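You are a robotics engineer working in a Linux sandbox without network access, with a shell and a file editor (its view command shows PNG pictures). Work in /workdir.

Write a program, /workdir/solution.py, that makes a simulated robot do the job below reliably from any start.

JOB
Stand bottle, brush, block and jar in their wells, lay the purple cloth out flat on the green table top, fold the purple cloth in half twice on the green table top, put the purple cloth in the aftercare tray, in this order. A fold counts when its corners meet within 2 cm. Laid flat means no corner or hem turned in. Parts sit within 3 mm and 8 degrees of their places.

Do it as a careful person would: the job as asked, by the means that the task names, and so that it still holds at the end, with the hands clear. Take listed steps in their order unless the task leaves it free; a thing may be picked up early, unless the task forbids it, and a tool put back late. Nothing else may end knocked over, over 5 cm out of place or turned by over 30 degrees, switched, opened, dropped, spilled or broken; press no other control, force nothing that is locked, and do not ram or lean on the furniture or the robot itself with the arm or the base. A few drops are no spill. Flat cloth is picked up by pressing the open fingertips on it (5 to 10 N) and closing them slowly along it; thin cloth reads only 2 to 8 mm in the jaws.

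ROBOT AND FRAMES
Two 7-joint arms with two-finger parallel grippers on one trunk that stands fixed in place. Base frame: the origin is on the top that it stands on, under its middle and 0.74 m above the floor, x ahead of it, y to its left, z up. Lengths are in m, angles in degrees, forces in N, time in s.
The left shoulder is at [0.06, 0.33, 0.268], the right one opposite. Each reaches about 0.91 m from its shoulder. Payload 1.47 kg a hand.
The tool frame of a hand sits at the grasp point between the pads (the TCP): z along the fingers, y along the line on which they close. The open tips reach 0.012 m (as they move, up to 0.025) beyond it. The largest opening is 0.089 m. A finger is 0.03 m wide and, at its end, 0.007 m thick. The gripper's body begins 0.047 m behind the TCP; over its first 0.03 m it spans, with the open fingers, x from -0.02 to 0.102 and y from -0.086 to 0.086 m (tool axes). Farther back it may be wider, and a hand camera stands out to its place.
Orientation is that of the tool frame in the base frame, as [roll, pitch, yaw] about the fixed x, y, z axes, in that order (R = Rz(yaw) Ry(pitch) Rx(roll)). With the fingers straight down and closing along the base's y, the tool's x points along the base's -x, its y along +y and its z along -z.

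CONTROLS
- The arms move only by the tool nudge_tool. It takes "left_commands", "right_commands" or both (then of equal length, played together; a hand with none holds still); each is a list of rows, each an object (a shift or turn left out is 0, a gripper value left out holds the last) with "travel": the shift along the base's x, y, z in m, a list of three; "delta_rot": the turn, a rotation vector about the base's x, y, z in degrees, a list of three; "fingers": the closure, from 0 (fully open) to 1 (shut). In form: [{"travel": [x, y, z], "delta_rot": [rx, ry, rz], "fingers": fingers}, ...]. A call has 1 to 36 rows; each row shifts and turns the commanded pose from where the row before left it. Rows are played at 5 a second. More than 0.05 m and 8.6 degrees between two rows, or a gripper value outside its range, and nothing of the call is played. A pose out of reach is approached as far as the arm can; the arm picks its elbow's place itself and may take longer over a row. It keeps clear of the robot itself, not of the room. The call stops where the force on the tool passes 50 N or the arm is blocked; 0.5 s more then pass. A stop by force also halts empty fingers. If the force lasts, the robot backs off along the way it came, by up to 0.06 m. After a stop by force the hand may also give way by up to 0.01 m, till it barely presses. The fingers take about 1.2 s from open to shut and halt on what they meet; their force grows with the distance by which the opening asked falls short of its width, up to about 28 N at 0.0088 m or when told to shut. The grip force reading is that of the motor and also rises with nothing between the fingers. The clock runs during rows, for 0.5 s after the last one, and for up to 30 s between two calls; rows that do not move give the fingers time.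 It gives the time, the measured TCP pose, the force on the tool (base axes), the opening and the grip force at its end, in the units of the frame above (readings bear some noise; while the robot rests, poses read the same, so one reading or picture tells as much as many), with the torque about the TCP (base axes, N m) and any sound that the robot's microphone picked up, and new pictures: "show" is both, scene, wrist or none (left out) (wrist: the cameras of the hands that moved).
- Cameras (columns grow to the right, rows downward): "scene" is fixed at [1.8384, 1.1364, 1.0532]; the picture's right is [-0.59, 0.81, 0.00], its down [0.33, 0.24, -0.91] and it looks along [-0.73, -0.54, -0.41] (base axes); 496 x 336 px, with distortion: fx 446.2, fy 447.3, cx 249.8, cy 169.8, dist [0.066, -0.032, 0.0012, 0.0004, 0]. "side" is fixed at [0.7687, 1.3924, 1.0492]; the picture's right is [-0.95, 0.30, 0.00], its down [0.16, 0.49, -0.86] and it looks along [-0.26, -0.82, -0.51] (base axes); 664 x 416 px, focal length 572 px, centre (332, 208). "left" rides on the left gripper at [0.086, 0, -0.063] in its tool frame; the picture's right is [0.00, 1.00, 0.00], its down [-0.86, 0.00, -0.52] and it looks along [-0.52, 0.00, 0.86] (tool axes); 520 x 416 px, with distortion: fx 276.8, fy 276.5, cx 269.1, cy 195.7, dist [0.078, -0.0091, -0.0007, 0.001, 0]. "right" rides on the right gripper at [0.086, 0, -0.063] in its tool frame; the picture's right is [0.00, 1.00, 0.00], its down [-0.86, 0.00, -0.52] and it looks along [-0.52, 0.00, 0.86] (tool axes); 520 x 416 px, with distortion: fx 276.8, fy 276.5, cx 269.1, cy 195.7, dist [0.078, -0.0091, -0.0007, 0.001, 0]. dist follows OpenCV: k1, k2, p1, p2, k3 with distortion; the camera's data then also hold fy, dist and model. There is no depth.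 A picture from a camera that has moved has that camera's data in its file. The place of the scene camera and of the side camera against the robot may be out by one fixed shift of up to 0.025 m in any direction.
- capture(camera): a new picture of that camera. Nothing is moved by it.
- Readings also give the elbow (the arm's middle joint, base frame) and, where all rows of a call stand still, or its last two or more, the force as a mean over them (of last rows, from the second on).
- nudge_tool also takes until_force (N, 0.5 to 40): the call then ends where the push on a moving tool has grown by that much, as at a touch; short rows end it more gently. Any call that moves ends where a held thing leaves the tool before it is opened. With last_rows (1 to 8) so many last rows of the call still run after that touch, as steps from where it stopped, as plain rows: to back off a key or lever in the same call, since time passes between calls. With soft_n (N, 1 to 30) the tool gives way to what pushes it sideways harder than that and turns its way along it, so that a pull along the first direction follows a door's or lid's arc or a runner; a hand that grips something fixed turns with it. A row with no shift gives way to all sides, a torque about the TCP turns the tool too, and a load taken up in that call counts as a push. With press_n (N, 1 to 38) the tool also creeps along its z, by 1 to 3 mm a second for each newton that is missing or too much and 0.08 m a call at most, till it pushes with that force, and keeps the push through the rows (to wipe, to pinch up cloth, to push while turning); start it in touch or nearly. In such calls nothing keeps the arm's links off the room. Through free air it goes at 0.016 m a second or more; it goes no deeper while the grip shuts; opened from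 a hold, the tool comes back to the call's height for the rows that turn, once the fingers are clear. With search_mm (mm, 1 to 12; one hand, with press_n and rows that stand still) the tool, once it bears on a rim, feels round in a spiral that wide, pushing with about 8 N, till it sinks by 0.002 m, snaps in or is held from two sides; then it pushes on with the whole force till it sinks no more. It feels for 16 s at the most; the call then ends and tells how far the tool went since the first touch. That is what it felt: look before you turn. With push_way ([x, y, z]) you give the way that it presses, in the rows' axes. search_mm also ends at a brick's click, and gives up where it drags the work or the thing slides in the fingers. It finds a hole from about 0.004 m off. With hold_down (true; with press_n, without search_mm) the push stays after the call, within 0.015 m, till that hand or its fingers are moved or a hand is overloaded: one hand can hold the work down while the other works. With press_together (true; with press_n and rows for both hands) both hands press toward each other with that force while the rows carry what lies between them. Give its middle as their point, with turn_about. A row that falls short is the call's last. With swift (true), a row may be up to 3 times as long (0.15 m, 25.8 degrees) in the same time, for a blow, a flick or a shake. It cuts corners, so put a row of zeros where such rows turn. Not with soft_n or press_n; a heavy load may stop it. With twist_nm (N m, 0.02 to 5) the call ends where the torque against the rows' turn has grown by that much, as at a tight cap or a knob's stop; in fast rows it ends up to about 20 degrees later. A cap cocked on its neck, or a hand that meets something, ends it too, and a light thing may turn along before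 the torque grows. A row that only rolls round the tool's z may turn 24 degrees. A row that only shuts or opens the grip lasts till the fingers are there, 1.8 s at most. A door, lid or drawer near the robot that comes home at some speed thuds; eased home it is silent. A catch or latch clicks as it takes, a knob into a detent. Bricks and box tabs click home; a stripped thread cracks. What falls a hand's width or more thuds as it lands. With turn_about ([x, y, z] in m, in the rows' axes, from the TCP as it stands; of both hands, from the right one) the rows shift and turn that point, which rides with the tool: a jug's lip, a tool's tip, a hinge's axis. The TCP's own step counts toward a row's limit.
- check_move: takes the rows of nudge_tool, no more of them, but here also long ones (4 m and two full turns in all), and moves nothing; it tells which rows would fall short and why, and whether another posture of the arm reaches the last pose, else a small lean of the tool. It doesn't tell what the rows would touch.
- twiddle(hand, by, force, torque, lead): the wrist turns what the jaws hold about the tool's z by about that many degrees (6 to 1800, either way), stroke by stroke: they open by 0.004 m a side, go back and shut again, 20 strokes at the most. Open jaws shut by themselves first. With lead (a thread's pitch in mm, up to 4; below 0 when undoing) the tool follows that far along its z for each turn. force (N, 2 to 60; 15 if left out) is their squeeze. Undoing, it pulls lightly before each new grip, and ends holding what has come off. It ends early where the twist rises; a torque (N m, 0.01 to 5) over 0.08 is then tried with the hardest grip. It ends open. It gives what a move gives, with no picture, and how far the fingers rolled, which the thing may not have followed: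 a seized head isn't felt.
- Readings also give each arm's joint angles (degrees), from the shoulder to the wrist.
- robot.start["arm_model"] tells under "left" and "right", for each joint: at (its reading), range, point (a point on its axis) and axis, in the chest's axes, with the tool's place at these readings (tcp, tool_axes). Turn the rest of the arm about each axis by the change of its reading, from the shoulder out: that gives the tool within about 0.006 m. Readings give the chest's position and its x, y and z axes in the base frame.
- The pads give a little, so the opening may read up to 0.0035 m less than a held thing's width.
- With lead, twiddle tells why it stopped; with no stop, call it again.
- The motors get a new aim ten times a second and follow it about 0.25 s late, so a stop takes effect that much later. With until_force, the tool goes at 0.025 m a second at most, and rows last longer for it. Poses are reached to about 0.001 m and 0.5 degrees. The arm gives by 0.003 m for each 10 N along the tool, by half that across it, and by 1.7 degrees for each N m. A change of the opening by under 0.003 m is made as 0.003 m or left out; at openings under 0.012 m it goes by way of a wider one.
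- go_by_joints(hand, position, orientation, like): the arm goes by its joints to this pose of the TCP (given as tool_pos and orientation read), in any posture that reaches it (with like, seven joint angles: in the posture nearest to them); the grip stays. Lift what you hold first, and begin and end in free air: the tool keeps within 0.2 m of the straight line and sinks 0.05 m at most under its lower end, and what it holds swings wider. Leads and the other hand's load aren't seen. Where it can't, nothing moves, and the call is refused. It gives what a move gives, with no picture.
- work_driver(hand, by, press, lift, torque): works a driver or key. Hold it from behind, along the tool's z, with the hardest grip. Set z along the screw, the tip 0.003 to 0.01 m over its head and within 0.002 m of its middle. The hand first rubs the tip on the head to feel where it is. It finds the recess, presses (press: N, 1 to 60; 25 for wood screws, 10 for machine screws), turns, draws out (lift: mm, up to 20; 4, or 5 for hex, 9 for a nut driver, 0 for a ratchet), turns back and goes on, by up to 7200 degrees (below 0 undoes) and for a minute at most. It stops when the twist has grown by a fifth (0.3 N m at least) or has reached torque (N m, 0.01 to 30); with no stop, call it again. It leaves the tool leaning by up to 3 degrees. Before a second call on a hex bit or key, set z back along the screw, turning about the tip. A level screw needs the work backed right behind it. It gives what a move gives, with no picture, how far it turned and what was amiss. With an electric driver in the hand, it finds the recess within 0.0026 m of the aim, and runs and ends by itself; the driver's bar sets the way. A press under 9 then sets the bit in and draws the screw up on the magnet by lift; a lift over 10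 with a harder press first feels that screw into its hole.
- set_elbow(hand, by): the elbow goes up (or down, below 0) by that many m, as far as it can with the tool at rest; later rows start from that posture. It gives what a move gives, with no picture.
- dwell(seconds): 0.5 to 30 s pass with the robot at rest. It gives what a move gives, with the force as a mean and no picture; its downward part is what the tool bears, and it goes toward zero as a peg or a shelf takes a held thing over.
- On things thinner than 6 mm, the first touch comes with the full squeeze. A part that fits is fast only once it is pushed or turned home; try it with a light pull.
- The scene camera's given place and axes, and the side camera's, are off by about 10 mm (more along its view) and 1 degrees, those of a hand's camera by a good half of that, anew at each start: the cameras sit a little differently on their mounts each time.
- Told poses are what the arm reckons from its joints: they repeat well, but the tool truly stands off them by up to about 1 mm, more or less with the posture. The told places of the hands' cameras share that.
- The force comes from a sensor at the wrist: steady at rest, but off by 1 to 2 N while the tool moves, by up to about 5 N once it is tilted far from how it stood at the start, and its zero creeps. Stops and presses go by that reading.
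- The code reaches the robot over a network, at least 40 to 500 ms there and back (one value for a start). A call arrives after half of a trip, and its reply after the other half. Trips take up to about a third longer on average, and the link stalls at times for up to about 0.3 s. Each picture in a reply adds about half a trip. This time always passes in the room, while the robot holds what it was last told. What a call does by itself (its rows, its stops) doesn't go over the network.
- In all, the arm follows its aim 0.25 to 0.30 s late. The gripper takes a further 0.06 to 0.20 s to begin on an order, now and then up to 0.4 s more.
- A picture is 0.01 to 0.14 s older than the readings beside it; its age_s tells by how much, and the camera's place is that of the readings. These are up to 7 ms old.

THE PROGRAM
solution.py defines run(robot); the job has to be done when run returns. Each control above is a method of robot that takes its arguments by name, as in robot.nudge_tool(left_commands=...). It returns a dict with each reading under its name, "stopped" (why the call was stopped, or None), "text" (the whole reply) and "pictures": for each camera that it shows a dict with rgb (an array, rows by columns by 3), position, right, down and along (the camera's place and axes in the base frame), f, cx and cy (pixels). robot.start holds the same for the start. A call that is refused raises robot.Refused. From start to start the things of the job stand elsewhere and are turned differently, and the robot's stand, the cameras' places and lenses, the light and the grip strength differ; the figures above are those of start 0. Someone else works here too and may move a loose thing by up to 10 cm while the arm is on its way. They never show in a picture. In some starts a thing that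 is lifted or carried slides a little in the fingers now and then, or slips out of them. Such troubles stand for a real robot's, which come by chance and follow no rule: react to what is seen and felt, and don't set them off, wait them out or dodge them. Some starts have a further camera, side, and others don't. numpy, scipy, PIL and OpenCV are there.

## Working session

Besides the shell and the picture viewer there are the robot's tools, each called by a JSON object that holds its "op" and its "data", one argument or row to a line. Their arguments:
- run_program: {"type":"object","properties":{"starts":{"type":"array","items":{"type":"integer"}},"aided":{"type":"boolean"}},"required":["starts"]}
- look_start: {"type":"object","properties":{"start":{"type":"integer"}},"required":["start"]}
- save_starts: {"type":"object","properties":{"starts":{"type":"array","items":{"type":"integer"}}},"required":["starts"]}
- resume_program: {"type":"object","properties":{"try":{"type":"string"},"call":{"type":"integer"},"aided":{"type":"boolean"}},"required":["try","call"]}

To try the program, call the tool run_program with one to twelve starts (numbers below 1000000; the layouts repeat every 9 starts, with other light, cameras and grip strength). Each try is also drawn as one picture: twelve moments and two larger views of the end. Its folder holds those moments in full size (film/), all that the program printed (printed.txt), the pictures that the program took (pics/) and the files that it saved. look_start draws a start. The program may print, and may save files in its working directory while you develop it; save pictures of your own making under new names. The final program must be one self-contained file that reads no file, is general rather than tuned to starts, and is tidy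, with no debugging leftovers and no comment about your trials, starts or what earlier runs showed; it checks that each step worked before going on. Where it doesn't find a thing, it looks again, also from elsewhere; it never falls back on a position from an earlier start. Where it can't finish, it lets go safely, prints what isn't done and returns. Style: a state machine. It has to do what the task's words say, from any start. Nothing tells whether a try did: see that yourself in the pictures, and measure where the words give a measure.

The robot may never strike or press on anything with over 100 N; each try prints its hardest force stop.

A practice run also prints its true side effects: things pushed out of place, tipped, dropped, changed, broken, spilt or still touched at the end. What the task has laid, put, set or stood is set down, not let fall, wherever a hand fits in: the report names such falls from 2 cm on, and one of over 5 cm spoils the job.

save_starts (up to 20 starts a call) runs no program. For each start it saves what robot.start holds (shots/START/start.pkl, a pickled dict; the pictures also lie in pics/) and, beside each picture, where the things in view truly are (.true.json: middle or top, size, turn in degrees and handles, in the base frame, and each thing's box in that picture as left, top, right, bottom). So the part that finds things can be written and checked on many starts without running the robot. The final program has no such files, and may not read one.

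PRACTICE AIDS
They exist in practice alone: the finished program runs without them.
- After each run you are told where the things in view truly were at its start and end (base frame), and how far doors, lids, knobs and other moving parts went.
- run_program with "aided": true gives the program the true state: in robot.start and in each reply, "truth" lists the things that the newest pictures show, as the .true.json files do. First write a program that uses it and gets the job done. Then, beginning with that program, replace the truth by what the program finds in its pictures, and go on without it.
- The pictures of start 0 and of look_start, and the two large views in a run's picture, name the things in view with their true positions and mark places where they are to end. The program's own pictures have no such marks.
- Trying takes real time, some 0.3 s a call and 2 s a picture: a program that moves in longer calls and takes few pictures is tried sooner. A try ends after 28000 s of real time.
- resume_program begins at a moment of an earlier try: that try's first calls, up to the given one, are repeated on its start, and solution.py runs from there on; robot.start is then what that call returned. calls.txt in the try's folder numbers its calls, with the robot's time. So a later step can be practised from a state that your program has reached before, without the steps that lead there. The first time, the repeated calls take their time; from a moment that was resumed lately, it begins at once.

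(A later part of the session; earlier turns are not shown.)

```bash
cd /workdir; cat src/c_rig.py src/l_scene.py
```

```text
# ---------------------------------------------------------------- driving the robot

class Rig:
    """The robot with its commanded poses, and moves that are checked before they are made."""

    SAFE_MARGIN = 0.02
    HIGH = 0.17

    def __init__(self, robot):
        self.robot = robot
        self.reading = robot.start
        chest = Pose(np.array(robot.start["chest position"], float),
                     np.array(robot.start["chest axes"], float).T)
        self.arms = {h: Arm(robot.start["arm_model"][h], chest) for h in HANDS}
        self.aim = {h: self.pose(h) for h in HANDS}
        self.pressed = dict.fromkeys(HANDS, False)
        self.asked = dict.fromkeys(HANDS, MAX_OPENING)
        self.blocked = set()
        self.chance = np.random.default_rng(0)
        self.cameras = {h: Camera(robot.start["pictures"][h], self.pose(h)) for h in HANDS}

    def pose(self, hand):
        axes = Rotation.from_euler("xyz", self.reading[hand + "_orientation"], degrees=True)
        return Pose(np.array(self.reading[hand + "_tool_pos"], float), axes.as_matrix())

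    def joints(self, hand):
        return np.array([self.reading[hand + "_joint angles"]], float)

    def opening(self, hand):
        return float(self.reading[hand + "_grip_width"])

    def holds(self, hand):
        return self.opening(hand) > self.asked[hand] + 0.001

    def force(self, hand):
        return np.array(self.reading[hand + "_force"], float)

    def other_balls(self, hand):
        other = HANDS[1 - HANDS.index(hand)]
        return self.arms[other].balls(self.joints(other))[0]

    def look(self, hand):
        picture = self.robot.capture(camera=hand)["pictures"][hand]
        return View(picture, self.cameras[hand], self.pose(hand), self.opening(hand))

    def play(self, rows, **options):
        """Play rows, given for each hand; return why the robot stopped early, if it did."""
        length = max(map(len, rows.values()))
        for first in range(0, length, 36):
            chunk = {h: (r + [{}] * length)[first:min(first + 36, length)] for h, r in rows.items()}
            self.reading = self.robot.nudge_tool(
                **{h + "_commands": r for h, r in chunk.items()}, **options)
            for hand, played in chunk.items():
                aim = self.aim[hand]
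                for row in played:
                    aim = Pose(aim.p + row.get("travel", 0), turn(row.get("delta_rot", 0 * UP), 1) @ aim.R)
                    if "fingers" in row:
                        self.asked[hand] = (1 - row["fingers"]) * MAX_OPENING
                now = self.pose(hand)
                astray = np.linalg.norm(aim.p - now.p) > 0.008 or np.linalg.norm(aim.turn_to(now)) > 3
                pressing = bool(self.reading["stopped"]) or "press_n" in options
                self.aim[hand] = now if pressing or astray or self.pressed[hand] else aim
                self.pressed[hand] = pressing
            if self.reading["stopped"]:
                self.blocked |= set(rows) if "blocked" in self.reading["stopped"] else set()
                return self.reading["stopped"]
        return None

    def rows(self, paths, speed):
        """Rows that take the hands through their waypoints in step, easing in and out."""
        paths = {h: [self.aim[h]] + list(path) for h, path in paths.items()}
        legs = len(next(iter(paths.values()))) - 1
        rows = {h: [] for h in paths}
        for leg in range(legs):
            shifts = {h: path[leg + 1].p - path[leg].p for h, path in paths.items()}
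            turns = {h: path[leg].turn_to(path[leg + 1]) for h, path in paths.items()}
            size = max(max(np.linalg.norm(shifts[h]) / (speed / 5), np.linalg.norm(turns[h]) / 8)
                       for h in paths)
            shares = [1.0] * max(1, int(np.ceil(size)))
            if size > 1 and leg == 0:
                shares = [0.4] + shares
            if size > 1 and leg == legs - 1:
                shares = shares + [0.4]
            for share in np.array(shares) / sum(shares):
                for h in paths:
                    rows[h].append({"travel": (shifts[h] * share).tolist(),
                                    "delta_rot": (turns[h] * share).tolist()})
        return rows

    def move(self, paths, speed=0.2, openings=None, rest=0, **options):
        """Move along waypoints; a stop that was not asked for is Trouble.

        The fingers narrow at the start of the way, and widen toward its end.
        """
        rows = self.rows(paths, speed)
        for hand, opening in (openings or {}).items():
            row = rows[hand][0] if opening < self.opening(hand) else rows[hand][-6:][0]
            row["fingers"] = closure(opening)
        stop = self.play({h: r + [{}] * rest for h, r in rows.items()}, **options)
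        if stop and "until_force" not in options:
            raise Trouble(stop)
        if not stop and any(np.linalg.norm(self.pose(h).p - path[-1].p) > 0.012 for h, path in paths.items()):
            raise Trouble("the arm fell short")
        return stop

    def withdraw(self, shifts, speed=0.08):
        """Take hands that have let go away; they may be stopped once, for having lost touch."""
        paths = {hand: [self.aim[hand].shifted(shift)] for hand, shift in shifts.items()}
        if self.play(self.rows(paths, speed)):
            self.move(paths, speed)

    def grip(self, openings, steps=1, rest=2, **options):
        """Bring the fingers to these openings, in even steps."""
        rows = {h: [{"fingers": closure(w)} for w in np.linspace(self.opening(h), goal, steps + 1)[1:]]
                + [{}] * rest for h, goal in openings.items()}
        return self.play(rows, **options)

    def margin_along(self, hand, q, poses):
        """For each starting posture, the arm's least margin along the poses."""
        arm = self.arms[hand]
        path, held = arm.follow(q, sample_path(poses))
        return np.where(held, arm.margin(path, self.other_balls(hand)).min(1), -1.0)

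    def best_posture(self, hand, poses):
        """The posture at the first pose from which the others are best followed, and its margin."""
        arm, now = self.arms[hand], self.joints(hand)
        continued, held = arm.follow(now, sample_path([self.aim[hand], poses[0]]))
        q = np.vstack([continued[held, -1], arm.postures(poses[0])])
        if not len(q):
            return None, -1.0
        margins = self.margin_along(hand, q, poses)
        merit = np.minimum(margins, 1.5 * self.SAFE_MARGIN) - 2e-5 * np.linalg.norm(q - now, axis=1)
        merit[:held.sum()] += 0.01 * (margins[:held.sum()] > 0.015)
        return q[merit.argmax()], float(margins[merit.argmax()])

    def best_pair(self, paths):
        """Postures at the paths' starts that let both arms follow them in step, and their margin."""
        counts = np.max([[len(sample_path([a, b])) for a, b in zip(p, p[1:])] for p in paths.values()], 0)
        choices = {}
        for hand, poses in paths.items():
            arm, now = self.arms[hand], self.joints(hand)
            continued, held = arm.follow(now, sample_path([self.aim[hand], poses[0]]))
            q = np.vstack([continued[held, -1], arm.postures(poses[0])])
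            if not len(q):
                return None, -1.0
            steps = [a.toward(b, (k + 1) / n) for a, b, n in zip(poses, poses[1:], counts) for k in range(n)]
            path, held = arm.follow(q, steps)
            margins = np.where(held, arm.margin(path).min(1), -1.0)
            effort = 2e-5 * np.linalg.norm(q - now, axis=1)
            order = np.argsort(effort - np.minimum(margins, 1.5 * self.SAFE_MARGIN))[:12]
            choices[hand] = [(q[i], margins[i], effort[i], arm.balls(path[i])) for i in order]
        rated = []
        for left, right in itertools.product(choices["left"], choices["right"]):
            apart = np.linalg.norm(left[3][:, :, None] - right[3][:, None], axis=-1)
            margin = min(left[1], right[1], (apart - Arm.RADII[:, None] - Arm.RADII).min())
            merit = min(margin, 1.5 * self.SAFE_MARGIN) - left[2] - right[2]
            rated.append((merit, {"left": left[0], "right": right[0]}, margin))
        return max(rated, key=rating)[1:]

    def travel(self, hand, goal, then=(), opening=None, obstacles=(), posture=None, strict=False):
        """Take an empty hand through free air to a pose from which `then` can be followed.

        `posture` is the one to change to if the present one won't do; with `strict`, no other will.
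        """
        start = self.aim[hand]
        width = max(self.opening(hand), opening or 0)
        high = [start.raised(max(0, self.HIGH - start.p[2])), goal.raised(max(0, self.HIGH - goal.p[2]))]
        openings = None if opening is None else {hand: opening}
        if posture is None:
            posture, margin = self.best_posture(hand, [high[1], goal, *then])
        else:
            margin = self.margin_along(hand, posture[None], [high[1], goal, *then])[0]
        if margin < 0:
            raise Trouble(f"the {hand} arm has no clear posture there")
        here = self.arms[hand].margin(self.joints(hand), self.other_balls(hand))[0]
        needed = min(self.SAFE_MARGIN, margin - 0.003, here - 0.003)
        room = min(0.015, hand_clearance([start, goal], width, obstacles) - 0.002)
        halfway = high[0].toward(high[1], 0.5)
        other_way = Pose(halfway.p, turn(UP, 180) @ halfway.R)
        routes = ([goal], high + [goal], [high[0], other_way, high[1], goal])
        for route in () if hand in self.blocked else routes:
            reached = self.arms[hand].follow(self.joints(hand), sample_path([start, *route]))[0][0, -1]
            if strict and np.abs(reached - posture).max() > 8:
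                continue
            if (hand_clearance(sample_path([start, *route]), width, obstacles) > room
                    and self.margin_along(hand, self.joints(hand), [start, *route, *then])[0] > needed):
                return self.move({hand: route}, openings=openings, rest=1)
        self.blocked.discard(hand)
        self.rise(hand)
        self.swing(hand, high[1], posture)
        return self.move({hand: [goal]}, openings=openings, rest=1)

    def rise(self, hand):
        """Lift the hand above everything on the table, as far as the arm keeps clear; it may lean a little."""
        start, now = self.aim[hand], self.joints(hand)
        needed = min(0.003, self.margin_along(hand, now, [start, start])[0] - 0.002)
        for height, lean in itertools.product(np.arange(self.HIGH - start.p[2], 0.009, -0.02), (0, 6, -6, 12, -12)):
            leaning = Pose(start.p, turn(start.R[:, 1], lean) @ start.R)
            path = [leaning.raised(0.004), leaning.raised(height)]
            if self.margin_along(hand, now, [start, *path])[0] > needed and self.in_reach({hand: path}, 0.12):
                return self.move({hand: path}, 0.12)
        return None

    def in_reach(self, paths, speed):
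        """Whether the controller itself expects to follow these waypoints."""
        rows = self.rows(paths, speed)
        return "fall short" not in self.robot.check_move(**{h + "_commands": r for h, r in rows.items()})["text"]

    def let_go(self):
        """Lower what the hands hold till it rests, open them, and lift them clear."""
        holding = [hand for hand in HANDS if self.holds(hand)]
        if holding:
            depth = max(0.0, min(self.aim[hand].p[2] for hand in holding) - TIP)
            self.play(self.rows({hand: [self.aim[hand].raised(-depth)] for hand in holding}, 0.025), until_force=3)
            self.grip({hand: self.opening(hand) + 0.016 for hand in holding}, steps=3)
        low = [hand for hand in HANDS if self.aim[hand].p[2] < TIP + 0.01]
        if low:
            self.withdraw(dict.fromkeys(low, 0.015 * UP))
        for hand in HANDS:
            self.rise(hand)
            if hand in self.blocked:
                self.back_off(hand)

    def back_off(self, hand):
        """Take a raised hand that is close to its own arm's column forward, away from it."""
        start = self.aim[hand]
        lack = 0.23 - np.linalg.norm((start.p - self.arms[hand].shoulder)[:2])
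        if lack > 0.01 and start.p[2] > self.HIGH - 0.035:
            self.play(self.rows({hand: [start.shifted((lack, 0, 0))]}, 0.08))

    def choose_pair(self, choices, opening, obstacles):
        """The first pair of paths that suits the arms well, else the best that will do, and their postures."""
        best = (0.008, None, None)
        for paths in choices:
            if all(hand_clearance(sample_path(path), opening, obstacles) > 0.001 for path in paths.values()):
                postures, margin = self.best_pair(paths)
                best = max(best, (margin, paths, postures), key=rating)
                if margin > self.SAFE_MARGIN:
                    break
        print('pair', best[0])
        return best[1:]

    def bring_both(self, opening, obstacles, plans):
        """Take both hands to the start of a pair of paths from the first plan that offers one, and return it."""
        for choices in plans:
            paths, postures = self.choose_pair(choices, opening, obstacles)
            if paths:
                for hand in ("right", "left"):
                    self.travel(hand, paths[hand][0], (), opening, obstacles, postures[hand], strict=True)
                return paths
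        raise OutOfReach("the arms cannot take this together")

    def press(self, hands, force):
        """Set the fingertips down, one hand after the other, till they push with about that force."""
        unloaded = {hand: self.force(hand) for hand in hands}
        for hand in hands:
            if not self.move({hand: [self.aim[hand].raised(-0.04)]}, 0.025, until_force=0.7 * force):
                raise Trouble("there is nothing under the fingers")
        for _ in range(8):
            self.play({hand: [{}] * 3 for hand in hands}, press_n=force, push_way=[0, 0, -1])
            if all((self.force(hand) - unloaded[hand])[2] > 0.65 * force for hand in hands):
                break

    def slide(self, goals, force=5):
        """Press the fingertips on the cloth, slide it along the table with them, and lift off."""
        self.press(list(goals), force)
        level = {hand: [Pose(at_height(goal.p, self.aim[hand].p[2]), goal.R)] for hand, goal in goals.items()}
        self.move(level, 0.04, rest=1, press_n=force, push_way=[0, 0, -1])
        self.withdraw(dict.fromkeys(goals, 0.05 * UP))

    def pinch(self, hands, drift=None, force=7):
        """Press the open fingertips on the cloth and shut them along it, while the hands drift."""
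        self.press(hands, force)
        self.stroke(hands, 0.0, drift, 8, press_n=force, push_way=[0, 0, -1])
        self.move({hand: [self.aim[hand].raised(0.006)] for hand in hands}, 0.05)
        print('pinched', [self.opening(hand) for hand in hands])
        if min(map(self.opening, hands)) < 0.0013:
            raise Trouble("the fingers have not caught the cloth")

    def scoop(self, come, shut):
        """Rise with one finger under cloth that overhangs the table, and shut the other one down on it."""
        self.move({hand: path[1:2] for hand, path in come.items()}, openings=dict.fromkeys(come, MAX_OPENING), rest=3)
        self.move({hand: path[2:4] for hand, path in come.items()}, 0.05, rest=1)
        self.move({hand: path[4:] for hand, path in come.items()}, 0.03, rest=1)
        rows = self.rows(shut, 0.1)
        for played in rows.values():
            for row, opening in zip(played, np.linspace(MAX_OPENING, 0, len(played) + 1)[1:]):
                row["fingers"] = closure(opening)
        self.play({hand: played + [{}] * 2 for hand, played in rows.items()})
        print('scooped', [self.opening(hand) for hand in come])
        if not all(map(self.holds, come)):
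            self.stroke(come, MAX_OPENING, np.array([1.0, 0, 0]), 6)
            raise Trouble("the fingers have not caught the cloth's end")

    def carry(self, paths, speed=0.1, **options):
        """Move with cloth in the hands.  If one of them loses it, go on, so that the other sets it down."""
        for _ in HANDS:
            try:
                return self.move(paths, speed, rest=2, **options)
            except Trouble:
                if min(map(self.opening, paths)) > 0.001:
                    raise
                misses = np.sum([[np.linalg.norm(pose.p - self.aim[hand].p) for pose in path]
                                 for hand, path in paths.items()], 0)
                paths = {hand: path[misses.argmin():] for hand, path in paths.items()}
        return self.move(paths, speed, rest=2, **options)

    def stroke(self, hands, opening, drift, steps, **options):
        """Open or shut by steps; with a drift, a unit vector, one finger of each hand stands still."""
        rows = {}
        for hand in hands:
            start = self.opening(hand)
            shift = 1e-5 * UP if drift is None else drift * abs(opening - start) / 2 / steps
            rows[hand] = [{"fingers": closure(w), "travel": shift.tolist()}
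                          for w in np.linspace(start, opening, steps + 1)[1:]] + [{}]
        self.play(rows, **options)

    def look_at(self, hand, point, height, yaws=(180, 150, 210, 120, 240, 90, 270), tilts=(20, 5),
                obstacles=()):
        """Look down on a point, from the first of the yaws that the arm can take with ease."""
        poses = [self.cameras[hand].over(point, height, yaw, tilt) for yaw in yaws for tilt in tilts]
        poses = [pose for pose in poses if hand_clearance([pose], MAX_OPENING, obstacles) > 0.02]
        now = self.joints(hand)
        for pose in poses:
            if self.margin_along(hand, now, [self.aim[hand].raised(0.01), pose])[0] > self.SAFE_MARGIN:
                break
        else:
            pose = max(poses, key=lambda p: min(self.best_posture(hand, [p, p])[1], self.SAFE_MARGIN))
        self.travel(hand, pose, opening=MAX_OPENING, obstacles=obstacles)
        if self.opening(hand) < MAX_OPENING - 0.002:
            self.grip({hand: MAX_OPENING})
        return self.look(hand)

    def swing(self, hand, goal, posture):
        """Change posture by the joints, along a route that keeps clear of everything."""
        arm = self.arms[hand]
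        for attempt in range(5):
            now = self.joints(hand)[0]
            route = arm.route(now, posture, self.other_balls(hand), self.chance, attempt == 0)
            try:
                for q in [hop for a, b in zip([now, *route], route) for hop in arm.hops(a, b)][:-1]:
                    p, R = arm.forward(q[None])[:2]
                    self.by_joints(hand, Pose(p[0], R[0]), q)
                if route:
                    return self.by_joints(hand, goal, posture)
            except self.robot.Refused:
                continue
        raise Trouble(f"the {hand} arm cannot change its posture")

    def by_joints(self, hand, goal, posture):
        angles = Rotation.from_matrix(goal.R).as_euler("xyz", degrees=True)
        self.reading = self.robot.go_by_joints(
            hand=hand, position=goal.p.tolist(), orientation=angles.tolist(), like=posture.tolist())
        self.aim[hand] = self.pose(hand)
        if self.reading["stopped"]:
            raise Trouble(self.reading["stopped"])


def closure(opening):
    return float(np.clip(1 - opening / MAX_OPENING, 0, 1))


# ---------------------------------------------------------------- what stands where

class Scene:
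    """Where the trays and the parts were last seen."""

    def __init__(self):
        self.tray = self.board = None
        self.edge = TABLE_X[1]
        self.loose = {}
        self.seated = set()

    def parts(self):
        return {**self.loose, **{part: part.seat(self.tray) for part in self.seated}}

    def obstacles(self, but=None):
        boxes = Tray.boxes(self.tray) if self.tray else []
        boxes += [Box(self.board, WoodenTray.size)] if self.board else []
        return boxes + [part.box(pose) for part, pose in self.parts().items() if part is not but]

    def in_compartment(self, points, play):
        return np.abs(self.tray.local(points)[:, :2] - (Tray.compartment_x, 0)).max() < 0.092 + play

    def clear_of_parts(self, views, but=None, also=()):
        bodies = [pose.apply(part.corners) for part, pose in self.parts().items() if part is not but]
        return [view.without(bodies + list(also)) for view in views]

    def of_held(self, view, part):
        """The view as it shows a part in the hand: only parts that stand before it hide it."""
        def away(pose):
            return np.linalg.norm((pose.p - view.pose.p)[:2])

        return view.between_fingers().without([pose.apply(other.corners) for other, pose in self.parts().items()
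                                               if other is not part and away(pose) < away(view.tool)])

    def update_tray(self, views, also=()):
        """Refit the aftercare tray, or find it anew; say whether it was seen."""
        clear = self.clear_of_parts(views, also=also)
        fit = fit_outline(clear, Tray, self.tray, reaches=(10, 6, 3, 2))
        at_any_depth = fit_outline(clear, Tray, fit.pose, (0.002, 0.002, 0.002, 0, 0, 1), (3, 2))
        if not (max(fit.support, at_any_depth.support) > 0.6 and fit.count > 50):
            pose, match = Tray.search(views)
            fit = match > 0.5 and fit_outline(views, Tray, pose, reaches=(12, 8, 5, 3, 2))
            if not (fit and fit.support > 0.6 and fit.count > 120):
                return False
        self.tray = fit.pose
        return True

    def update_board(self, views):
        pose, match = WoodenTray.search(views)
        fit = match > 0.7 and fit_outline(views, WoodenTray, pose, reaches=(10, 6, 3, 2))
        if fit and fit.support > 0.75 and fit.count > 80:
            self.board = fit.pose

    def update_edge(self, views):
        fit = fit_outline(views, TableEdge, Pose(np.array([self.edge, -0.13, 0]), np.eye(3)),
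                          (0.01, 0, 0, 0, 0, 0), (16, 8, 4, 2))
        print('edge', fit.support, fit.count, fit.pose.p[0])
        if fit.support > 0.7 and fit.count > 25:
            self.edge = fit.pose.p[0]

    def sits_in_well(self, views, part):
        """Whether the views show the part standing on the floor of its well."""
        seat, proud = part.seat(self.tray), Tray.insert_top
        fit = fit_outline(views, Portion(part, low=(-1, -1, proud)), seat, (0.002, 0.002, 0.003, 0, 0, 2), (4, 3, 2))
        match = part.skin.above(proud).match(views, seat.p[None], seat.R[None], unseen=0.5)[0]
        print('sits', part.name, round(fit.support, 2), round(match, 2), (fit.pose.p - seat.p).round(4))
        convincing = part in self.seated or match > 0.65 or match + fit.support > 1.3
        return convincing and min(match, fit.support) > 0.4 and (np.abs(fit.pose.p - seat.p) < (0.005, 0.005, 0.011)).all()

    def find_part(self, views, part):
        """Look for a loose part where it was, standing, lying and leaning; note and return its pose."""
        others = [pose.apply(other.corners) for other, pose in self.parts().items() if other is not part]
        views = [view.without(others + [self.board.apply(WoodenTray.body)]) for view in views]

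        def over(low, high, half):
            middle, reach = ((low + high) / 2, 0), ((high - low) / 2, half)
            return lambda p: (np.abs(self.tray.local(p)[:, :2] - middle) < reach).all(1)

        floors = ((0.0, lambda p: over_table(p) & ~over(-0.115, 0.115, 0.085)(p)),
                  (Tray.floor, over(-0.065, 0.13, 0.1)), (Tray.insert_top, over(-0.145, -0.045, 0.11)))
        best = max(part.rated(views, self.loose.get(part), -0.1), part.search(views, *floors[0]), key=rating)
        if best[0] < 1.5:
            found = [part.search(views, *floor) for floor in floors[1:]]
            found += [part.search(views, *floor, lying=True) for floor in floors]
            best = max(best, *found, key=rating)
        if best[0] < 1.65 and len(views) > 1 and not (best[0] > 1.4 and stands(best[1])):
            merit, pose = part.search_leaning(views)
            if pose and min(box.distance(pose.apply(part.corners)).min() for box in self.obstacles(part)) < 0.01:
                best = max(best, (merit, pose), key=rating)
        print('found', part.name, best[0], best[1] and (part.middle(best[1]), best[1].R[:, 2]))
        if best[1]:
            self.loose[part] = best[1]
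        return best[1]

    def update_wells(self, views):
        self.seated = {part for part in PARTS if self.sits_in_well(views, part)}
        self.loose = {}

    def find_parts(self, views):
        """Find the loose parts, those of unique colour first; return the ones not seen."""
        self.loose = {}
        bottle, brush, block, jar = PARTS
        return [part for part in (bottle, block, jar, brush)
                if part not in self.seated and not self.find_part(views, part)]

    def well_in_view(self, view, part, held):
        """The part's seat, by the edges round its well, where the camera's errors are the held part's."""
        middle = np.array([Tray.wells_x, part.well_y, Tray.insert_top])
        views = self.clear_of_parts([view], also=[held.apply(part.corners)])
        near = Portion(Tray, middle - (0.04, 0.05, 0.01), middle + (0.04, 0.05, 0.002))
        fit = fit_outline(views, near, self.tray, (0.001, 0.001, 0, 0, 0, 0), (3, 2))
        print('well', round(fit.support, 2), fit.count, fit.pose.p - self.tray.p)
        return part.seat(fit.pose if fit.support > 0.6 else self.tray)


def pose_in_hand(view, part, expected):
    """The held part's pose in the tool frame, free to have slid or turned between the pads."""
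    level = hand_axes(bearing(view.tool.R[:, 1]) - 90)
    fits = [fit_outline([view], part, view.tool @ expected,
                        (0.003, 0.0005, 0.006, 0, 4, 0), reaches, level)
            for reaches in ((6, 4, 2), (30, 20, 12, 7, 4, 2))]
    print('in hand', [round(fit.support, 2) for fit in fits])
    best = fits[1] if fits[1].support > fits[0].support + 0.1 else fits[0]
    return view.tool.inverse() @ best.pose if best.support > 0.62 else expected


def foot_in_view(view, part, expected):
    """The held part's pose, shifted sideways till its foot lies on the picture's edges."""
    fit = fit_outline([view], Portion(part, high=(1, 1, 0.02)), expected,
                      (0.0015, 0.0015, 0, 0, 0, 0), (6, 4, 2))
    print('foot', round(fit.support, 2), fit.count, fit.pose.p - expected.p)
    return fit.pose if fit.support > 0.6 else expected
```

```bash
cd /workdir; cat dev/seat.py dev/data.py dev/log.py dev/j.sh dev/sub.py; cat src/e_shapes.py | sed -n 1,232p
```

```text
# seat.py RUN... : per seating: error, whether the search was needed, tray's motion; final offsets of the parts in the tray frame
exec(open('/workdir/dev/data.py').read())
import re,collections
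np.set_printoptions(precision=1,suppress=True,linewidth=200)
E=collections.defaultdict(list)
for run in sys.argv[1:]:
  for d in sorted(glob.glob('/workdir/runs/%s_*'%run)):
    o='';tr0=None;st='';err=None;name=None
    for l in open(d+'/log.txt'):
        if l.startswith('STATE'): st=l.split()[1]
        m=re.match(r'> TRUE (\w+) err.*\[(.*)\]',l)
        if m: name=m[1];err=np.array(m[2].split(),float);E[name].append([*err[:2],0]);o+=' %s(%.1f,%.1f)'%(name[:3],*err[:2])
        if 'search_mm' in l: o+='S';E[name][-1][2]=1
        m=re.match(r'  #(\d+) capture right',l)
        if m:
            T=pickle.load(open(d+'/v%03d_right.pkl'%int(m[1]),'rb'))['truth'] or [];t=tr_pose(T,'aftercare tray')
            if t:
                if tr0 and (np.linalg.norm(t.p-tr0.p)>0.0015 or np.linalg.norm(t.turn_to(tr0))>1.5): o+='[%s %s]'%(st[:9],((t.p-tr0.p)[:2]*1000).round().astype(int).tolist())
                tr0=t;last=T
    fin=[np.linalg.norm((tr_pose(last,p.name).p-p.seat(tr0).p)[:2])*1000 if tr_pose(last,p.name) else np.nan for p in PARTS]
    print(d.split('/')[-1][9:],o,np.array(fin))
for k,v in E.items():
    v=np.array(v);print(k,len(v),'mean',v[:,:2].mean(0).round(2).tolist(),'sd',v[:,:2].std(0).round(2).tolist(),'search',int(v[:,2].sum()))
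exec(open('/workdir/dev/off.py').read())
sys.path.insert(0,'/workdir/dev')
from mont import mont
def load(f,cams):
    v=pickle.load(open(f,'rb'));h=v['cam'];r=v['last']
    tool=Pose(np.array(r[h+'_tool_pos'],float),Rotation.from_euler('xyz',r[h+'_orientation'],degrees=True).as_matrix())
    cams.setdefault(h,None)
    if cams[h] is None: cams[h]=Camera(v['pic'],tool)
    w=View(v['pic'],cams[h],tool,r[h+'_grip_width']);w.truth=v['truth'];w.hand=h;w.tag=v['tag'];w.n=v['n'];w.file=f
    return w
def views_of(run,cams=None,skip=0,only=None):
    cams={} if cams is None else cams
    F=[f for f in sorted(glob.glob('/workdir/runs/%s/v*.pkl'%run)) if f.endswith(('left.pkl','right.pkl'))][skip:]
    return [load(f,cams) for f in F if only is None or int(f.split('/v')[-1].split('_')[0]) in only]
def labim(v):
    C={TABLE:(0,110,0),PALE:(230,230,230),DARK:(70,70,70),PURPLE:(200,0,160),PINK:(180,130,255),WOOD:(30,100,170),GOLD:(0,230,255),TEAL:(200,200,0),BLUE:(255,80,0),HIDDEN:(0,0,0)}
    im=np.zeros(v.rgb.shape,np.uint8)
    for k,c in C.items(): im[v.labels==k]=c
    return im
def bgr(v): return np.ascontiguousarray(v.rgb[...,::-1])
def draw(v,thing,pose,im=None,col=(0,0,255),S=1):
    if im is None: im=cv2.resize(bgr(v),None,fx=S,fy=S,interpolation=cv2.INTER_CUBIC)
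    for pts,px,n,c in thing.outline(v,pose):
        for p in px: cv2.circle(im,tuple(((p+0.5)*S-0.5).round().astype(int)),0 if S<3 else 1,col,-1)
    return im
def perr(pose,truth,per=360): return np.r_[(pose.p-truth.p)[:2]*1000,wrap(bearing(pose.R[:,0])-bearing(truth.R[:,0]),per)].round(1)
def calibrated(run,only=None,hand='right'):
    cams={}
    V=views_of(run,cams,only=only and set(only)|set(range(0,14)))
    S=[v for v in V if v.hand==hand and v.tag=='SURVEY'][:2]
    thing=Tray if hand=='right' else WoodenTray
    pose,m=thing.search(S);fit=fit_outline(S,thing,pose,reaches=(24,16,10,6,4,3,2),calibrate=True)
    return {v.n:v for v in V},fit
def draw_borne(v,thing,pose,im,S=2,reach=3):
    for pts,px,n,c in thing.outline(v,pose):
        off,st=find_edges(v,px,n,reach,c)
        for p,o,s in zip(px,off,st):
            col=(0,200,0) if abs(o)<1.2 and s>0.025 else (0,0,255) if s>0.025 else (255,0,0)
            cv2.circle(im,tuple(((p+0.5)*S-0.5).round().astype(int)),1,col,-1)
    return im
def big(v,S=2): return cv2.resize(bgr(v),None,fx=S,fy=S,interpolation=cv2.INTER_CUBIC)
def draw_patch(v,c,S=2,z=0.002):
    im=big(v,S)
    for p in v.project(c.outline+z*UP)[::2]: cv2.circle(im,tuple(((p+0.5)*S-0.5).round().astype(int)),1,(0,0,255),-1)
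    for p in v.project(c.corners+z*UP): cv2.circle(im,tuple(((p+0.5)*S-0.5).round().astype(int)),6,(0,255,255),1)
    return im
def job_at(run,n=None,hand='right'):
    """A Job whose rig stands as at capture n of the run, with the true trays."""
    F=sorted(glob.glob('/workdir/runs/%s/v*.pkl'%run))
    f=F[-1] if n is None else [f for f in F if int(f.split('/v')[-1].split('_')[0])==n][0]
    d=pickle.load(open(f,'rb'));j=Job(Fake(0));j.rig.reading=d['last'];j.rig.aim={h:j.rig.pose(h) for h in HANDS}
    for g in F[:F.index(f)+1]:
        T=pickle.load(open(g,'rb'))['truth'] or []
        j.scene.tray=tr_pose(T,'aftercare tray') or j.scene.tray
        for t in T:
            if 'tray' in t['name'] and t['name']!='aftercare tray' and 'centre' in t: j.scene.board=tr_pose(T,t['name'])
    j.scene.seated=set(PARTS);j.scene.edge=0.544
    j.view=load(f,{});j.cloth=Patch.seen_in(j.view)
    return j
import pickle,time,sys
LOG=open('log.txt','w')
def log(*a):
    LOG.write(" ".join(map(str,a))+"\n");LOG.flush()
class Logged:
    def __init__(s,robot):
        s._r=robot;s.start=dict(robot.start);s.Refused=robot.Refused;s.truth=robot.start.get('truth');s.n=0;s.last=robot.start;s.tag=''
        if 'arm_model' not in s.start or 'left' not in s.start['pictures'] or 'right' not in s.start['pictures']:
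            s.start['pictures']={h:robot.capture(camera=h)['pictures'][h] for h in HANDS}
            s.start['arm_model']=pickle.load(open('/workdir/shots/0/start.pkl','rb'))['arm_model']
    def __getattr__(s,name):
        def call(**k):
            s.n+=1
            try: r=getattr(s._r,name)(**k)
            except s.Refused as e:
                log('  REFUSED',name,e,{a:np.round(b,3).tolist() for a,b in k.items() if a in('position','like')}); raise
            s.truth=r.get('truth') or s.truth
            if 'time_s' in r: s.last=r
            if name=='capture':
                pickle.dump(dict(pic=r['pictures'][k['camera']],cam=k['camera'],truth=s.truth,last={a:b for a,b in s.last.items() if a not in('pictures','text')},tag=s.tag,n=s.n),open('v%03d_%s.pkl'%(s.n,k['camera']),'wb'))
                log('  #%d capture'%s.n,k['camera'],s.tag)
            elif name=='check_move': log('  check',r['text'][:300])
            else:
                hs=[k['hand']] if 'hand' in k else [h for h in HANDS if h+'_commands' in k]
                o={a:b for a,b in k.items() if a not in('left_commands','right_commands','position','orientation','hand','like')}
                log('  #%d %.0fs %s'%(s.n,r['time_s'],name[:5]),o or '',*['%s p%s F%s w%.4f q%s'%(h[0],r[h+'_tool_pos'],r[h+'_force'],r[h+'_grip_width'],[round(x) for x in r[h+'_joint angles']]) for h in hs],('STOP '+r['stopped'].split(';')[0]) if r['stopped'] else '',r['text'].split('time_s')[0].strip() if not r['stopped'] else '',*[l for l in r['text'].split('\n') if 'sound' in l or 'heard' in l])
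            return r
        return call
#!/bin/bash
cd /workdir; echo "PAR=dict($1)" > tmp/par.py; shift; python3 dev/build.py tmp/par.py dev/log.py dev/truth.py dev/trace.py "$@"; python3 -c "import ast;ast.parse(open('solution.py').read())"
def sub(p,*pairs):
    p='/workdir/src/'+p;s=open(p).read()
    for a,b in pairs:
        assert s.count(a)==1,(p,s.count(a),a)
        s=s.replace(a,b)
    open(p,'w').write(s)
def between(p,a,b,new):
    p='/workdir/src/'+p;s=open(p).read();i=s.index(a);j=len(s) if b is None else s.index(b,i)
    open(p,'w').write(s[:i]+new+s[j:])
# ---------------------------------------------------------------- finding a known shape

@dataclass(frozen=True, eq=False)
class Skin:
    """Points on a thing's surface, their normals, and the colours that each may show."""
    points: np.ndarray
    normals: np.ndarray
    colours: np.ndarray

    @staticmethod
    def of(*patches):
        return Skin(np.vstack([points for points, _, _ in patches]),
                    np.vstack([np.broadcast_to(normal, points.shape) for points, normal, _ in patches]),
                    np.concatenate([np.full(len(points), colours) for points, _, colours in patches]))

    def above(self, z):
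        keep = self.points[:, 2] > z
        return Skin(self.points[keep], self.normals[keep], self.colours[keep])

    def match(self, views, p, R, covers=0, unseen=0.2):
        """For each pose, from 0 to 1, how well the views show these colours.

        Pixels of the colours in `covers` may lie over the thing and say nothing about it;
        a colour none of whose points is in sight counts as `unseen`.
        """
        points = self.points @ R.transpose(0, 2, 1) + p[:, None]
        normals = self.normals @ R.transpose(0, 2, 1)
        seen = hits = 0.0
        for view in views:
            labels = view.label_at(view.project(points))
            facing = np.sum(normals * unit(view.pose.p - points), -1)
            weight = np.clip(facing - 0.15, 0, 1) * (labels & (HIDDEN | covers) == 0)
            seen, hits = seen + weight, hits + weight * (labels & self.colours > 0)
        groups = self.colours[:, None] == np.unique(self.colours)
        shares = (hits @ groups + 0.5 * unseen) / (seen @ groups + 0.5)
        return np.exp(np.log(shares).mean(1))

    def search(self, views, p, R, reach, level=True, **how):
        """The best pose near the given ones, and its match; with `level`, at their height and tilt."""
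        if not len(p):
            return None, 0.0
        rng = np.random.default_rng(0)
        play = np.array([reach, reach, 0, 0, 0, 0.2] if level else [reach] * 3 + [0.2] * 3)
        for keep, scale in ((60, 1.0), (30, 0.5), (15, 0.25), (8, 0.12), (8, 0.06)):
            for _ in range(1 if level else 3):
                best = np.argsort(-self.match(views, p, R, **how))[:keep].repeat(12)
                spread = scale * play * rng.normal(size=(len(best), 6)) * (np.arange(len(best)) % 12 > 0)[:, None]
                p, R = p[best] + spread[:, :3], Rotation.from_rotvec(spread[:, 3:]).as_matrix() @ R[best]
        matches = self.match(views, p, R, **how)
        return Pose(p[matches.argmax()], R[matches.argmax()]), float(matches.max())


def over_table(points):
    x, y = points[..., 0], points[..., 1]
    return (TABLE_X[0] < x) & (x < TABLE_X[1] + 0.01) & (TABLE_Y[0] < y) & (y < TABLE_Y[1])


def blobs(views, colours, z, count=4, within=over_table):
    """Where the largest patches of these colours lie, were they at height z."""
    spots = []
    for view in views:
        mask = cv2.morphologyEx((view.labels & colours > 0).astype(np.uint8), cv2.MORPH_OPEN, np.ones((3, 3)))
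        _, _, stats, centres = cv2.connectedComponentsWithStats(mask)
        if len(centres) > 1:
            points = view.on_plane(centres[1:][np.argsort(-stats[1:, cv2.CC_STAT_AREA])], z)
            spots += list(points[within(points)][:count])
    return np.reshape(spots, (-1, 3))


def poses_around(spots, anchor, rest, yaws):
    """Poses, turned by the yaws from the axes `rest`, that put the thing's `anchor` on each spot."""
    R = np.array([turn(UP, yaw) @ rest for yaw in yaws])
    return (spots[:, None] - R @ anchor).reshape(-1, 3), np.tile(R, (len(spots), 1, 1))


def rim_of(view, pose, vertices):
    """The vertices of a convex body that make its outline in the view, in order."""
    if view.pose.local(pose.apply(vertices))[:, 2].min() < 0.01:
        return vertices[:0]
    pixels = view.project(pose.apply(vertices)).astype(np.float32)
    return vertices[cv2.convexHull(pixels, returnPoints=False)[:, 0]]


def loop_samples(view, pose, loop):
    """Points a few pixels apart on a closed loop, with their pixels and the outward normals."""
    ring = np.vstack([loop, loop[:1]])
    drawn = view.project(pose.apply(ring))
    lengths = np.r_[0, np.cumsum(np.linalg.norm(np.diff(drawn, axis=0), axis=1))]
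    along = np.linspace(0, lengths[-1], int(np.clip(lengths[-1] / 3, 12, 200)), endpoint=False) + 1
    points, ahead = (np.stack([np.interp(at, lengths, axis) for axis in ring.T], 1)
                     for at in (along, along + 0.2))
    pixels = view.project(pose.apply(points))
    tangents = unit(view.project(pose.apply(ahead)) - pixels)
    winding = np.sign(cv2.contourArea(drawn.astype(np.float32), oriented=True))
    return points, pixels, winding * tangents[:, ::-1] * (1, -1)


def find_edges(view, pixels, normals, reach, contrast):
    """The offset of the clearest edge along each normal, and its strength.

    `contrast` is the change of colour from outside to inside; None takes any change, and one
    that sums to zero takes a change of tint whatever the shading.
    """
    steps = np.arange(-reach - 1, reach + 1.1, 0.5)
    lines = (pixels[:, None] + steps[:, None] * normals[:, None]).astype(np.float32)
    profile = cv2.remap(view.smooth, lines[..., 0], lines[..., 1], cv2.INTER_LINEAR,
                        borderMode=cv2.BORDER_REPLICATE)
    if contrast is not None and sum(contrast) == 0:
        profile = 2 * profile / (profile.mean(2, keepdims=True) + 5)
    else:
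        profile = profile / (profile.mean((1, 2), keepdims=True) + 15)
    change = profile[:, :-2] - profile[:, 2:]
    slope = np.linalg.norm(change, axis=-1) if contrast is None else change @ unit(np.array(contrast))
    peak = (slope[:, 1:-1] >= slope[:, :-2]) & (slope[:, 1:-1] > slope[:, 2:])
    best = (slope[:, 1:-1] * peak * np.exp(-0.5 * (steps[2:-2] / reach) ** 2)).argmax(1)
    row = np.arange(len(best))
    before, top, after = (slope[row, best + k] for k in range(3))
    offsets = steps[2:-2][best] + 0.25 * (before - after) / np.minimum(before - 2 * top + after, -1e-9)
    return offsets, top * peak[row, best]


@dataclass(frozen=True, eq=False)
class Fit:
    """A fitted pose, the share of its outline that the pictures bear out, and the points seen."""
    pose: Pose
    support: float
    count: int


ON_TABLE = (0.01, 0.01, 0.0, 0.0, 0.0, 8.0)
ANY_WAY = (0.004, 0.004, 0.004, 6.0, 6.0, 6.0)
MOUNT_PLAY = np.array([0.004, 0.004, 0.007, 0.5, 0.5, 0.5])


def fit_outline(views, thing, pose, play=ON_TABLE, reaches=(5, 3, 2), axes=np.eye(3), calibrate=False):
    """Move the thing till its outline lies on the pictures' edges.

    `play` is how far it may shift and turn in `axes`.  With `calibrate`, the camera's place on
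    its mount is found too, from the fingers' outline and views from several sides.
    """
    play, camera = np.array(play), views[0].camera
    frame = Pose(pose.p, axes)
    inner = frame.inverse() @ pose

    def placed(x):
        if calibrate:
            camera.mount = x[6:] * MOUNT_PLAY
        return frame.nudged(x[:6] * play) @ inner

    def misses(x):
        now = placed(x)
        return np.concatenate([np.sum((view.project((fixed or now).apply(points)) - edge) * normals, 1)
                               for view, fixed, points, edge, normals in pairs])

    def residuals(x):
        gaps = misses(x) * weights / (0.3 * reach)
        return np.r_[np.sign(gaps) * np.sqrt(np.log1p(gaps ** 2)), 0.7 * x]

    x = np.r_[np.zeros(6), camera.mount / MOUNT_PLAY] if calibrate else np.zeros(6)
    for reach in reaches:
        pairs, weights = [], np.zeros(0)
        for view in views:
            lines = [(None, *line) for line in thing.outline(view, placed(x))]
            lines += [(view.tool, *line) for line in finger_outline(view)] if calibrate else []
            for fixed, points, pixels, normals, contrast in lines:
                offsets, strength = find_edges(view, pixels, normals, reach, contrast)
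                pairs.append((view, fixed, points, pixels + offsets[:, None] * normals, normals))
                weights = np.r_[weights, np.clip(strength / 0.05, 0, 1)]
        if len(weights) < 10:
            return Fit(pose, 0.0, 0)
        x = optimize.least_squares(residuals, x, max_nfev=15, xtol=1e-3, ftol=1e-4).x
    borne = (np.abs(misses(x)) < 1.2) & (weights > 0.5)
    return Fit(placed(x), float(borne.mean()), len(borne))


def calibrate_on(views, thing):
    """Find the thing and the camera's place on its mount together, from several first guesses."""
    camera = views[0].camera
    best = (0.8, None, camera.mount)
    for guess in np.vstack([block_points((0,), (0,), (0, 0.012, -0.012)),
                            block_points((-0.006, 0.006), (-0.006, 0.006), (-0.006, 0.006))]):
        camera.mount = np.r_[guess, 0, 0, 0]
        pose, match = thing.search(views)
        if match > 0.6:
            fit = fit_outline(views, thing, pose, reaches=(24, 16, 10, 6, 4, 3, 2), calibrate=True)
            best = max(best, (fit.support, fit.pose, camera.mount), key=rating)
        if best[0] > 0.92:
            break
    _, pose, camera.mount = best
    return pose


def finger_outline(view):
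    """Samples on the straight edges of the open fingers, as visible_samples gives them."""
    edges = np.array([[(15, 3.5, -0.35), (15, 7, -0.35)], [(8, 0.7, 0), (-10, 0.7, 0)],
                      [(-15, 0.63, -6), (-15, 0.63, -25)], [(15, 8.2, -3), (15, 8.2, -11)]]) / 1000
    samples = []
    for side in (-1, 1):
        ends = (edges + (0, view.opening / 2, tip_reach(view.opening))) * (1, side, 1)
        middle = view.project(view.tool.apply(ends.mean((0, 1))))
        for start, end in ends:
            points = np.linspace(start, end, 6)
            pixels = view.project(view.tool.apply(points))
            normal = unit(pixels[-1] - pixels[0])[::-1] * (1, -1)
            normal *= np.sign(normal @ (pixels[0] - middle))
            samples.append((points, pixels, np.tile(normal, (6, 1)), (-1, -1, -1)))
    return samples


def visible_samples(view, pose, loop, contrast, covers=0, outside=(), inside=()):
    """The loop's samples, less those under the fingers or the colours `covers`.

    Only samples that appear outside, or inside, the other loops given are kept.
    """
    if len(loop) < 3:
        return []
    points, pixels, normals = loop_samples(view, pose, loop)
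    keep = np.ones(len(points), bool)
    for offset in (-3, 0, 3):
        keep &= view.label_at(pixels + offset * normals) & (HIDDEN | covers) == 0
    for others, side in ((outside, -1), (inside, 1)):
        for other in filter(len, others):
            drawn = view.project(pose.apply(other)).astype(np.float32)
            keep &= side * np.array([cv2.pointPolygonTest(drawn, tuple(p), True) for p in pixels]) > 0.8
    return [(points[keep], pixels[keep], normals[keep], contrast)] if keep.any() else []



def samples_within(samples, low, high):
    """Those of the samples that lie inside a box in their thing's own frame."""
    return [(points[kept], pixels[kept], normals[kept], contrast) for points, pixels, normals, contrast in samples
            for kept in [((points > low) & (points < high)).all(1)] if kept.any()]
```

```bash
cd /workdir; ls runs | tail -60 | tr '\n' ' '; grep -h "^.*slide" runs/11[0-3]_*/log.txt | head -100
```

```text
094_start99 095_start99 096_start99 097_start99 098_start97 099_start102 099_start103 099_start104 099_start106 099_start108 099_start109 099_start110 099_start111 099_start112 099_start113 099_start115 099_start116 100_start104 101_start104 102_start104 103_start104 104_start104 105_start116 106_start116 107_start116 108_start110 108_start117 108_start118 108_start119 108_start120 108_start121 108_start122 108_start123 108_start124 108_start125 108_start126 108_start127 109_start118 110_start118 111_start118 112_start128 112_start129 112_start130 112_start131 112_start132 112_start133 112_start134 112_start135 112_start136 112_start137 112_start138 112_start139 113_start110 113_start120 113_start121 113_start122 113_start123 113_start126 113_start127 113_start141 > slide [-0.0009  0.0002 -0.    ] [0.     2.2581 0.    ]
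> slide [-0.0004 -0.0001  0.0002] [-0.0001  0.0652 -0.0003]
> slide [ 0.0014  0.0001 -0.0012] [-0.      0.1923 -0.0003]
> slide [ 0.0002  0.     -0.0003] [0.     0.6732 0.0012]
> slide [-0.0001  0.      0.0003] [ 0.     -0.6693  0.0023]
> slide [-0.001  -0.      0.0018] [-0.0007  1.4934 -0.0024]
> slide [ 0.0014  0.0001 -0.0006] [-0.     -0.6909 -0.0012]
> slide [ 0.0005  0.0002 -0.0003] [-0.     -0.7277  0.0038]
> slide [-0.  0. -0.] [ 0.0001 -0.0934  0.0001]
> slide [-0.0002  0.0001 -0.0003] [0.0002 0.4372 0.0007]
> slide [ 0.0007 -0.     -0.0004] [-0.     -0.1298  0.0007]
> slide [ 0.0008  0.0002 -0.    ] [ 0.     -3.7101  0.013 ]
> slide [ 0.0001  0.0001 -0.    ] [ 0.0005 -0.3955  0.0019]
> slide [-0.0011  0.      0.0007] [-0.0011  1.2331 -0.004 ]
> slide [ 0.0011  0.0001 -0.0005] [ 0.     -0.3321  0.0006]
> slide [ 0.0006  0.0001 -0.0003] [-0.     -1.091   0.0038]
> slide [-0.0001  0.      0.0003] [-0.      0.0329 -0.0001]
> slide [-0.0005  0.      0.0004] [-0.0009  1.0422 -0.0034]
> slide [ 0.0004  0.     -0.0002] [ 0.0001 -0.1335  0.0002]
> slide [ 0.0008 -0.0001 -0.0007] [0.     0.1105 0.0002]
> slide [ 0.0004  0.0001 -0.0002] [-0.     -0.9317  0.0033]
> slide [-0.0003 -0.      0.0004] [-0.0004  0.2292 -0.0015]
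> slide [-0.     -0.0001 -0.    ] [-0.0001  0.0448 -0.0002]
> slide [-0.0034 -0.0002  0.0038] [ 0.      1.6454 -0.    ]
> slide [ 0.0004  0.0001 -0.0002] [ 0.     -0.7444  0.    ]
> slide [-0.      0.0001  0.0001] [ 0.0003 -0.4043  0.0005]
> slide [-0.0001 -0.      0.0001] [-0.0003  0.3444 -0.0011]
> slide [ 0.0005 -0.     -0.0004] [-0.     -0.0034  0.    ]
> slide [0.0001 0.0001 0.0001] [ 0.     -1.7739  0.    ]
> slide [-0.0029  0.0001  0.0014] [0.0022 2.8522 0.0037]
> slide [ 0.0002  0.0001 -0.0006] [-0.001   0.7861 -0.0038]
> slide [ 0.0014 -0.0002 -0.0011] [-0.      0.0285 -0.0001]
> slide [0.0006 0.     0.0002] [-0.     -0.4806  0.0008]
> slide [-0.0022 -0.0001  0.001 ] [-0.002   1.3291 -0.0035]
> slide [-0.     -0.      0.0001] [-0.0002  0.1402 -0.0007]
> slide [ 0.0008 -0.     -0.0004] [-0.     -0.239  -0.0008]
> slide [ 0.0009  0.0005 -0.0008] [ 0.0008 -1.8135  0.003 ]
> slide [ 0.0025 -0.     -0.0008] [-0.0009 -2.0453 -0.0033]
> slide [-0.0005 -0.0001  0.0004] [ 0.0015 -0.6548  0.0026]
> slide [ 0.0019 -0.0003 -0.0018] [-0.      0.2657 -0.0014]
> slide [ 0.0006 -0.0001 -0.0003] [ 0.     -0.7382 -0.0039]
> slide [-0.0002  0.     -0.0001] [ 0.      0.2806 -0.0005]
> slide [-0.      0.0001  0.    ] [-0.      0.04   -0.0001]
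> slide [ 0.0008  0.0001 -0.0003] [-0.     -0.3901 -0.0007]
> slide [ 0.0004  0.0001 -0.0002] [ 0.     -0.6313  0.0011]
> slide [-0.0028 -0.      0.0012] [-0.0022  2.9378 -0.0038]
> slide [ 0.0001  0.0001 -0.0004] [0.0003 0.337  0.0011]
> slide [ 0.0005 -0.     -0.0003] [-0.     -0.1     0.0002]
> slide [ 0.0002  0.0001 -0.0001] [-0.     -0.3272 -0.0011]
> slide [ 0.0067  0.0001 -0.0024] [ 0.0105 -6.0111  0.0392]
> slide [-0.0014 -0.      0.0015] [-0.0018  2.4328 -0.0032]
> slide [ 0.0011 -0.0001 -0.0011] [0.     0.2159 0.    ]
> slide [ 0.0005 -0.     -0.0003] [ 0.     -0.2833 -0.    ]
> slide [ 0.  0. -0.] [ 0.  0. -0.]
> slide [-0.0037  0.0001  0.0033] [-0.0062  4.0932 -0.0107]
> slide [-0.0004  0.      0.0003] [-0.0007  0.4262 -0.0028]
> slide [ 0.0006 -0.      0.0024] [-0.     -0.2934 -0.0005]
> slide [ 0.0004  0.0001 -0.0005] [-0.     -1.0862  0.0057]
> slide [-0.0002 -0.      0.0001] [-0.0002  0.2288 -0.0007]
> slide [-0.0001 -0.0001  0.0002] [-0.0004  0.2163 -0.0014]
> slide [ 0.0011  0.0001 -0.0005] [-0.     -0.3779 -0.0007]
> slide [ 0.0003  0.0001 -0.0004] [ 0.      1.6657 -0.0029]
> slide [ 0.0002  0.0001 -0.0001] [-0.     -0.108  -0.0002]
> slide [-0.0001 -0.      0.0002] [-0.0001  0.2765 -0.0005]
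> slide [ 0.0008  0.     -0.0004] [-0.0002 -0.1869 -0.0009]
> slide [ 0.0005  0.0001 -0.0003] [-0.      0.1673  0.0009]
> slide [ 0.0003  0.     -0.0002] [ 0.0004 -0.492   0.0006]
> slide [-0.0001  0.     -0.0001] [-0.0001  0.2534 -0.0004]
> slide [ 0.001   0.     -0.0007] [ 0.     -0.0439  0.0002]
> slide [ 0.0004  0.0002 -0.0003] [ 0.      0.1487 -0.0005]
> slide [-0.0027 -0.      0.0016] [ 0.      1.6717 -0.    ]
> slide [ 0.     -0.     -0.0004] [-0.0004  0.2224 -0.0014]
> slide [ 0.0011  0.     -0.0007] [ 0.     -0.5044  0.    ]
> slide [ 0.0006  0.0003 -0.0006] [ 0.0011 -1.2169  0.004 ]
> slide [-0.0003  0.      0.0005] [0.0003 0.5801 0.0009]
> slide [-0.0013  0.0001 -0.0019] [-0.      2.0372  0.    ]
> slide [ 0.001  -0.0001  0.0009] [ 0.0005 -0.2908  0.0019]
> slide [ 0.0005 -0.0001 -0.0004] [-0.      0.1275  0.0002]
```

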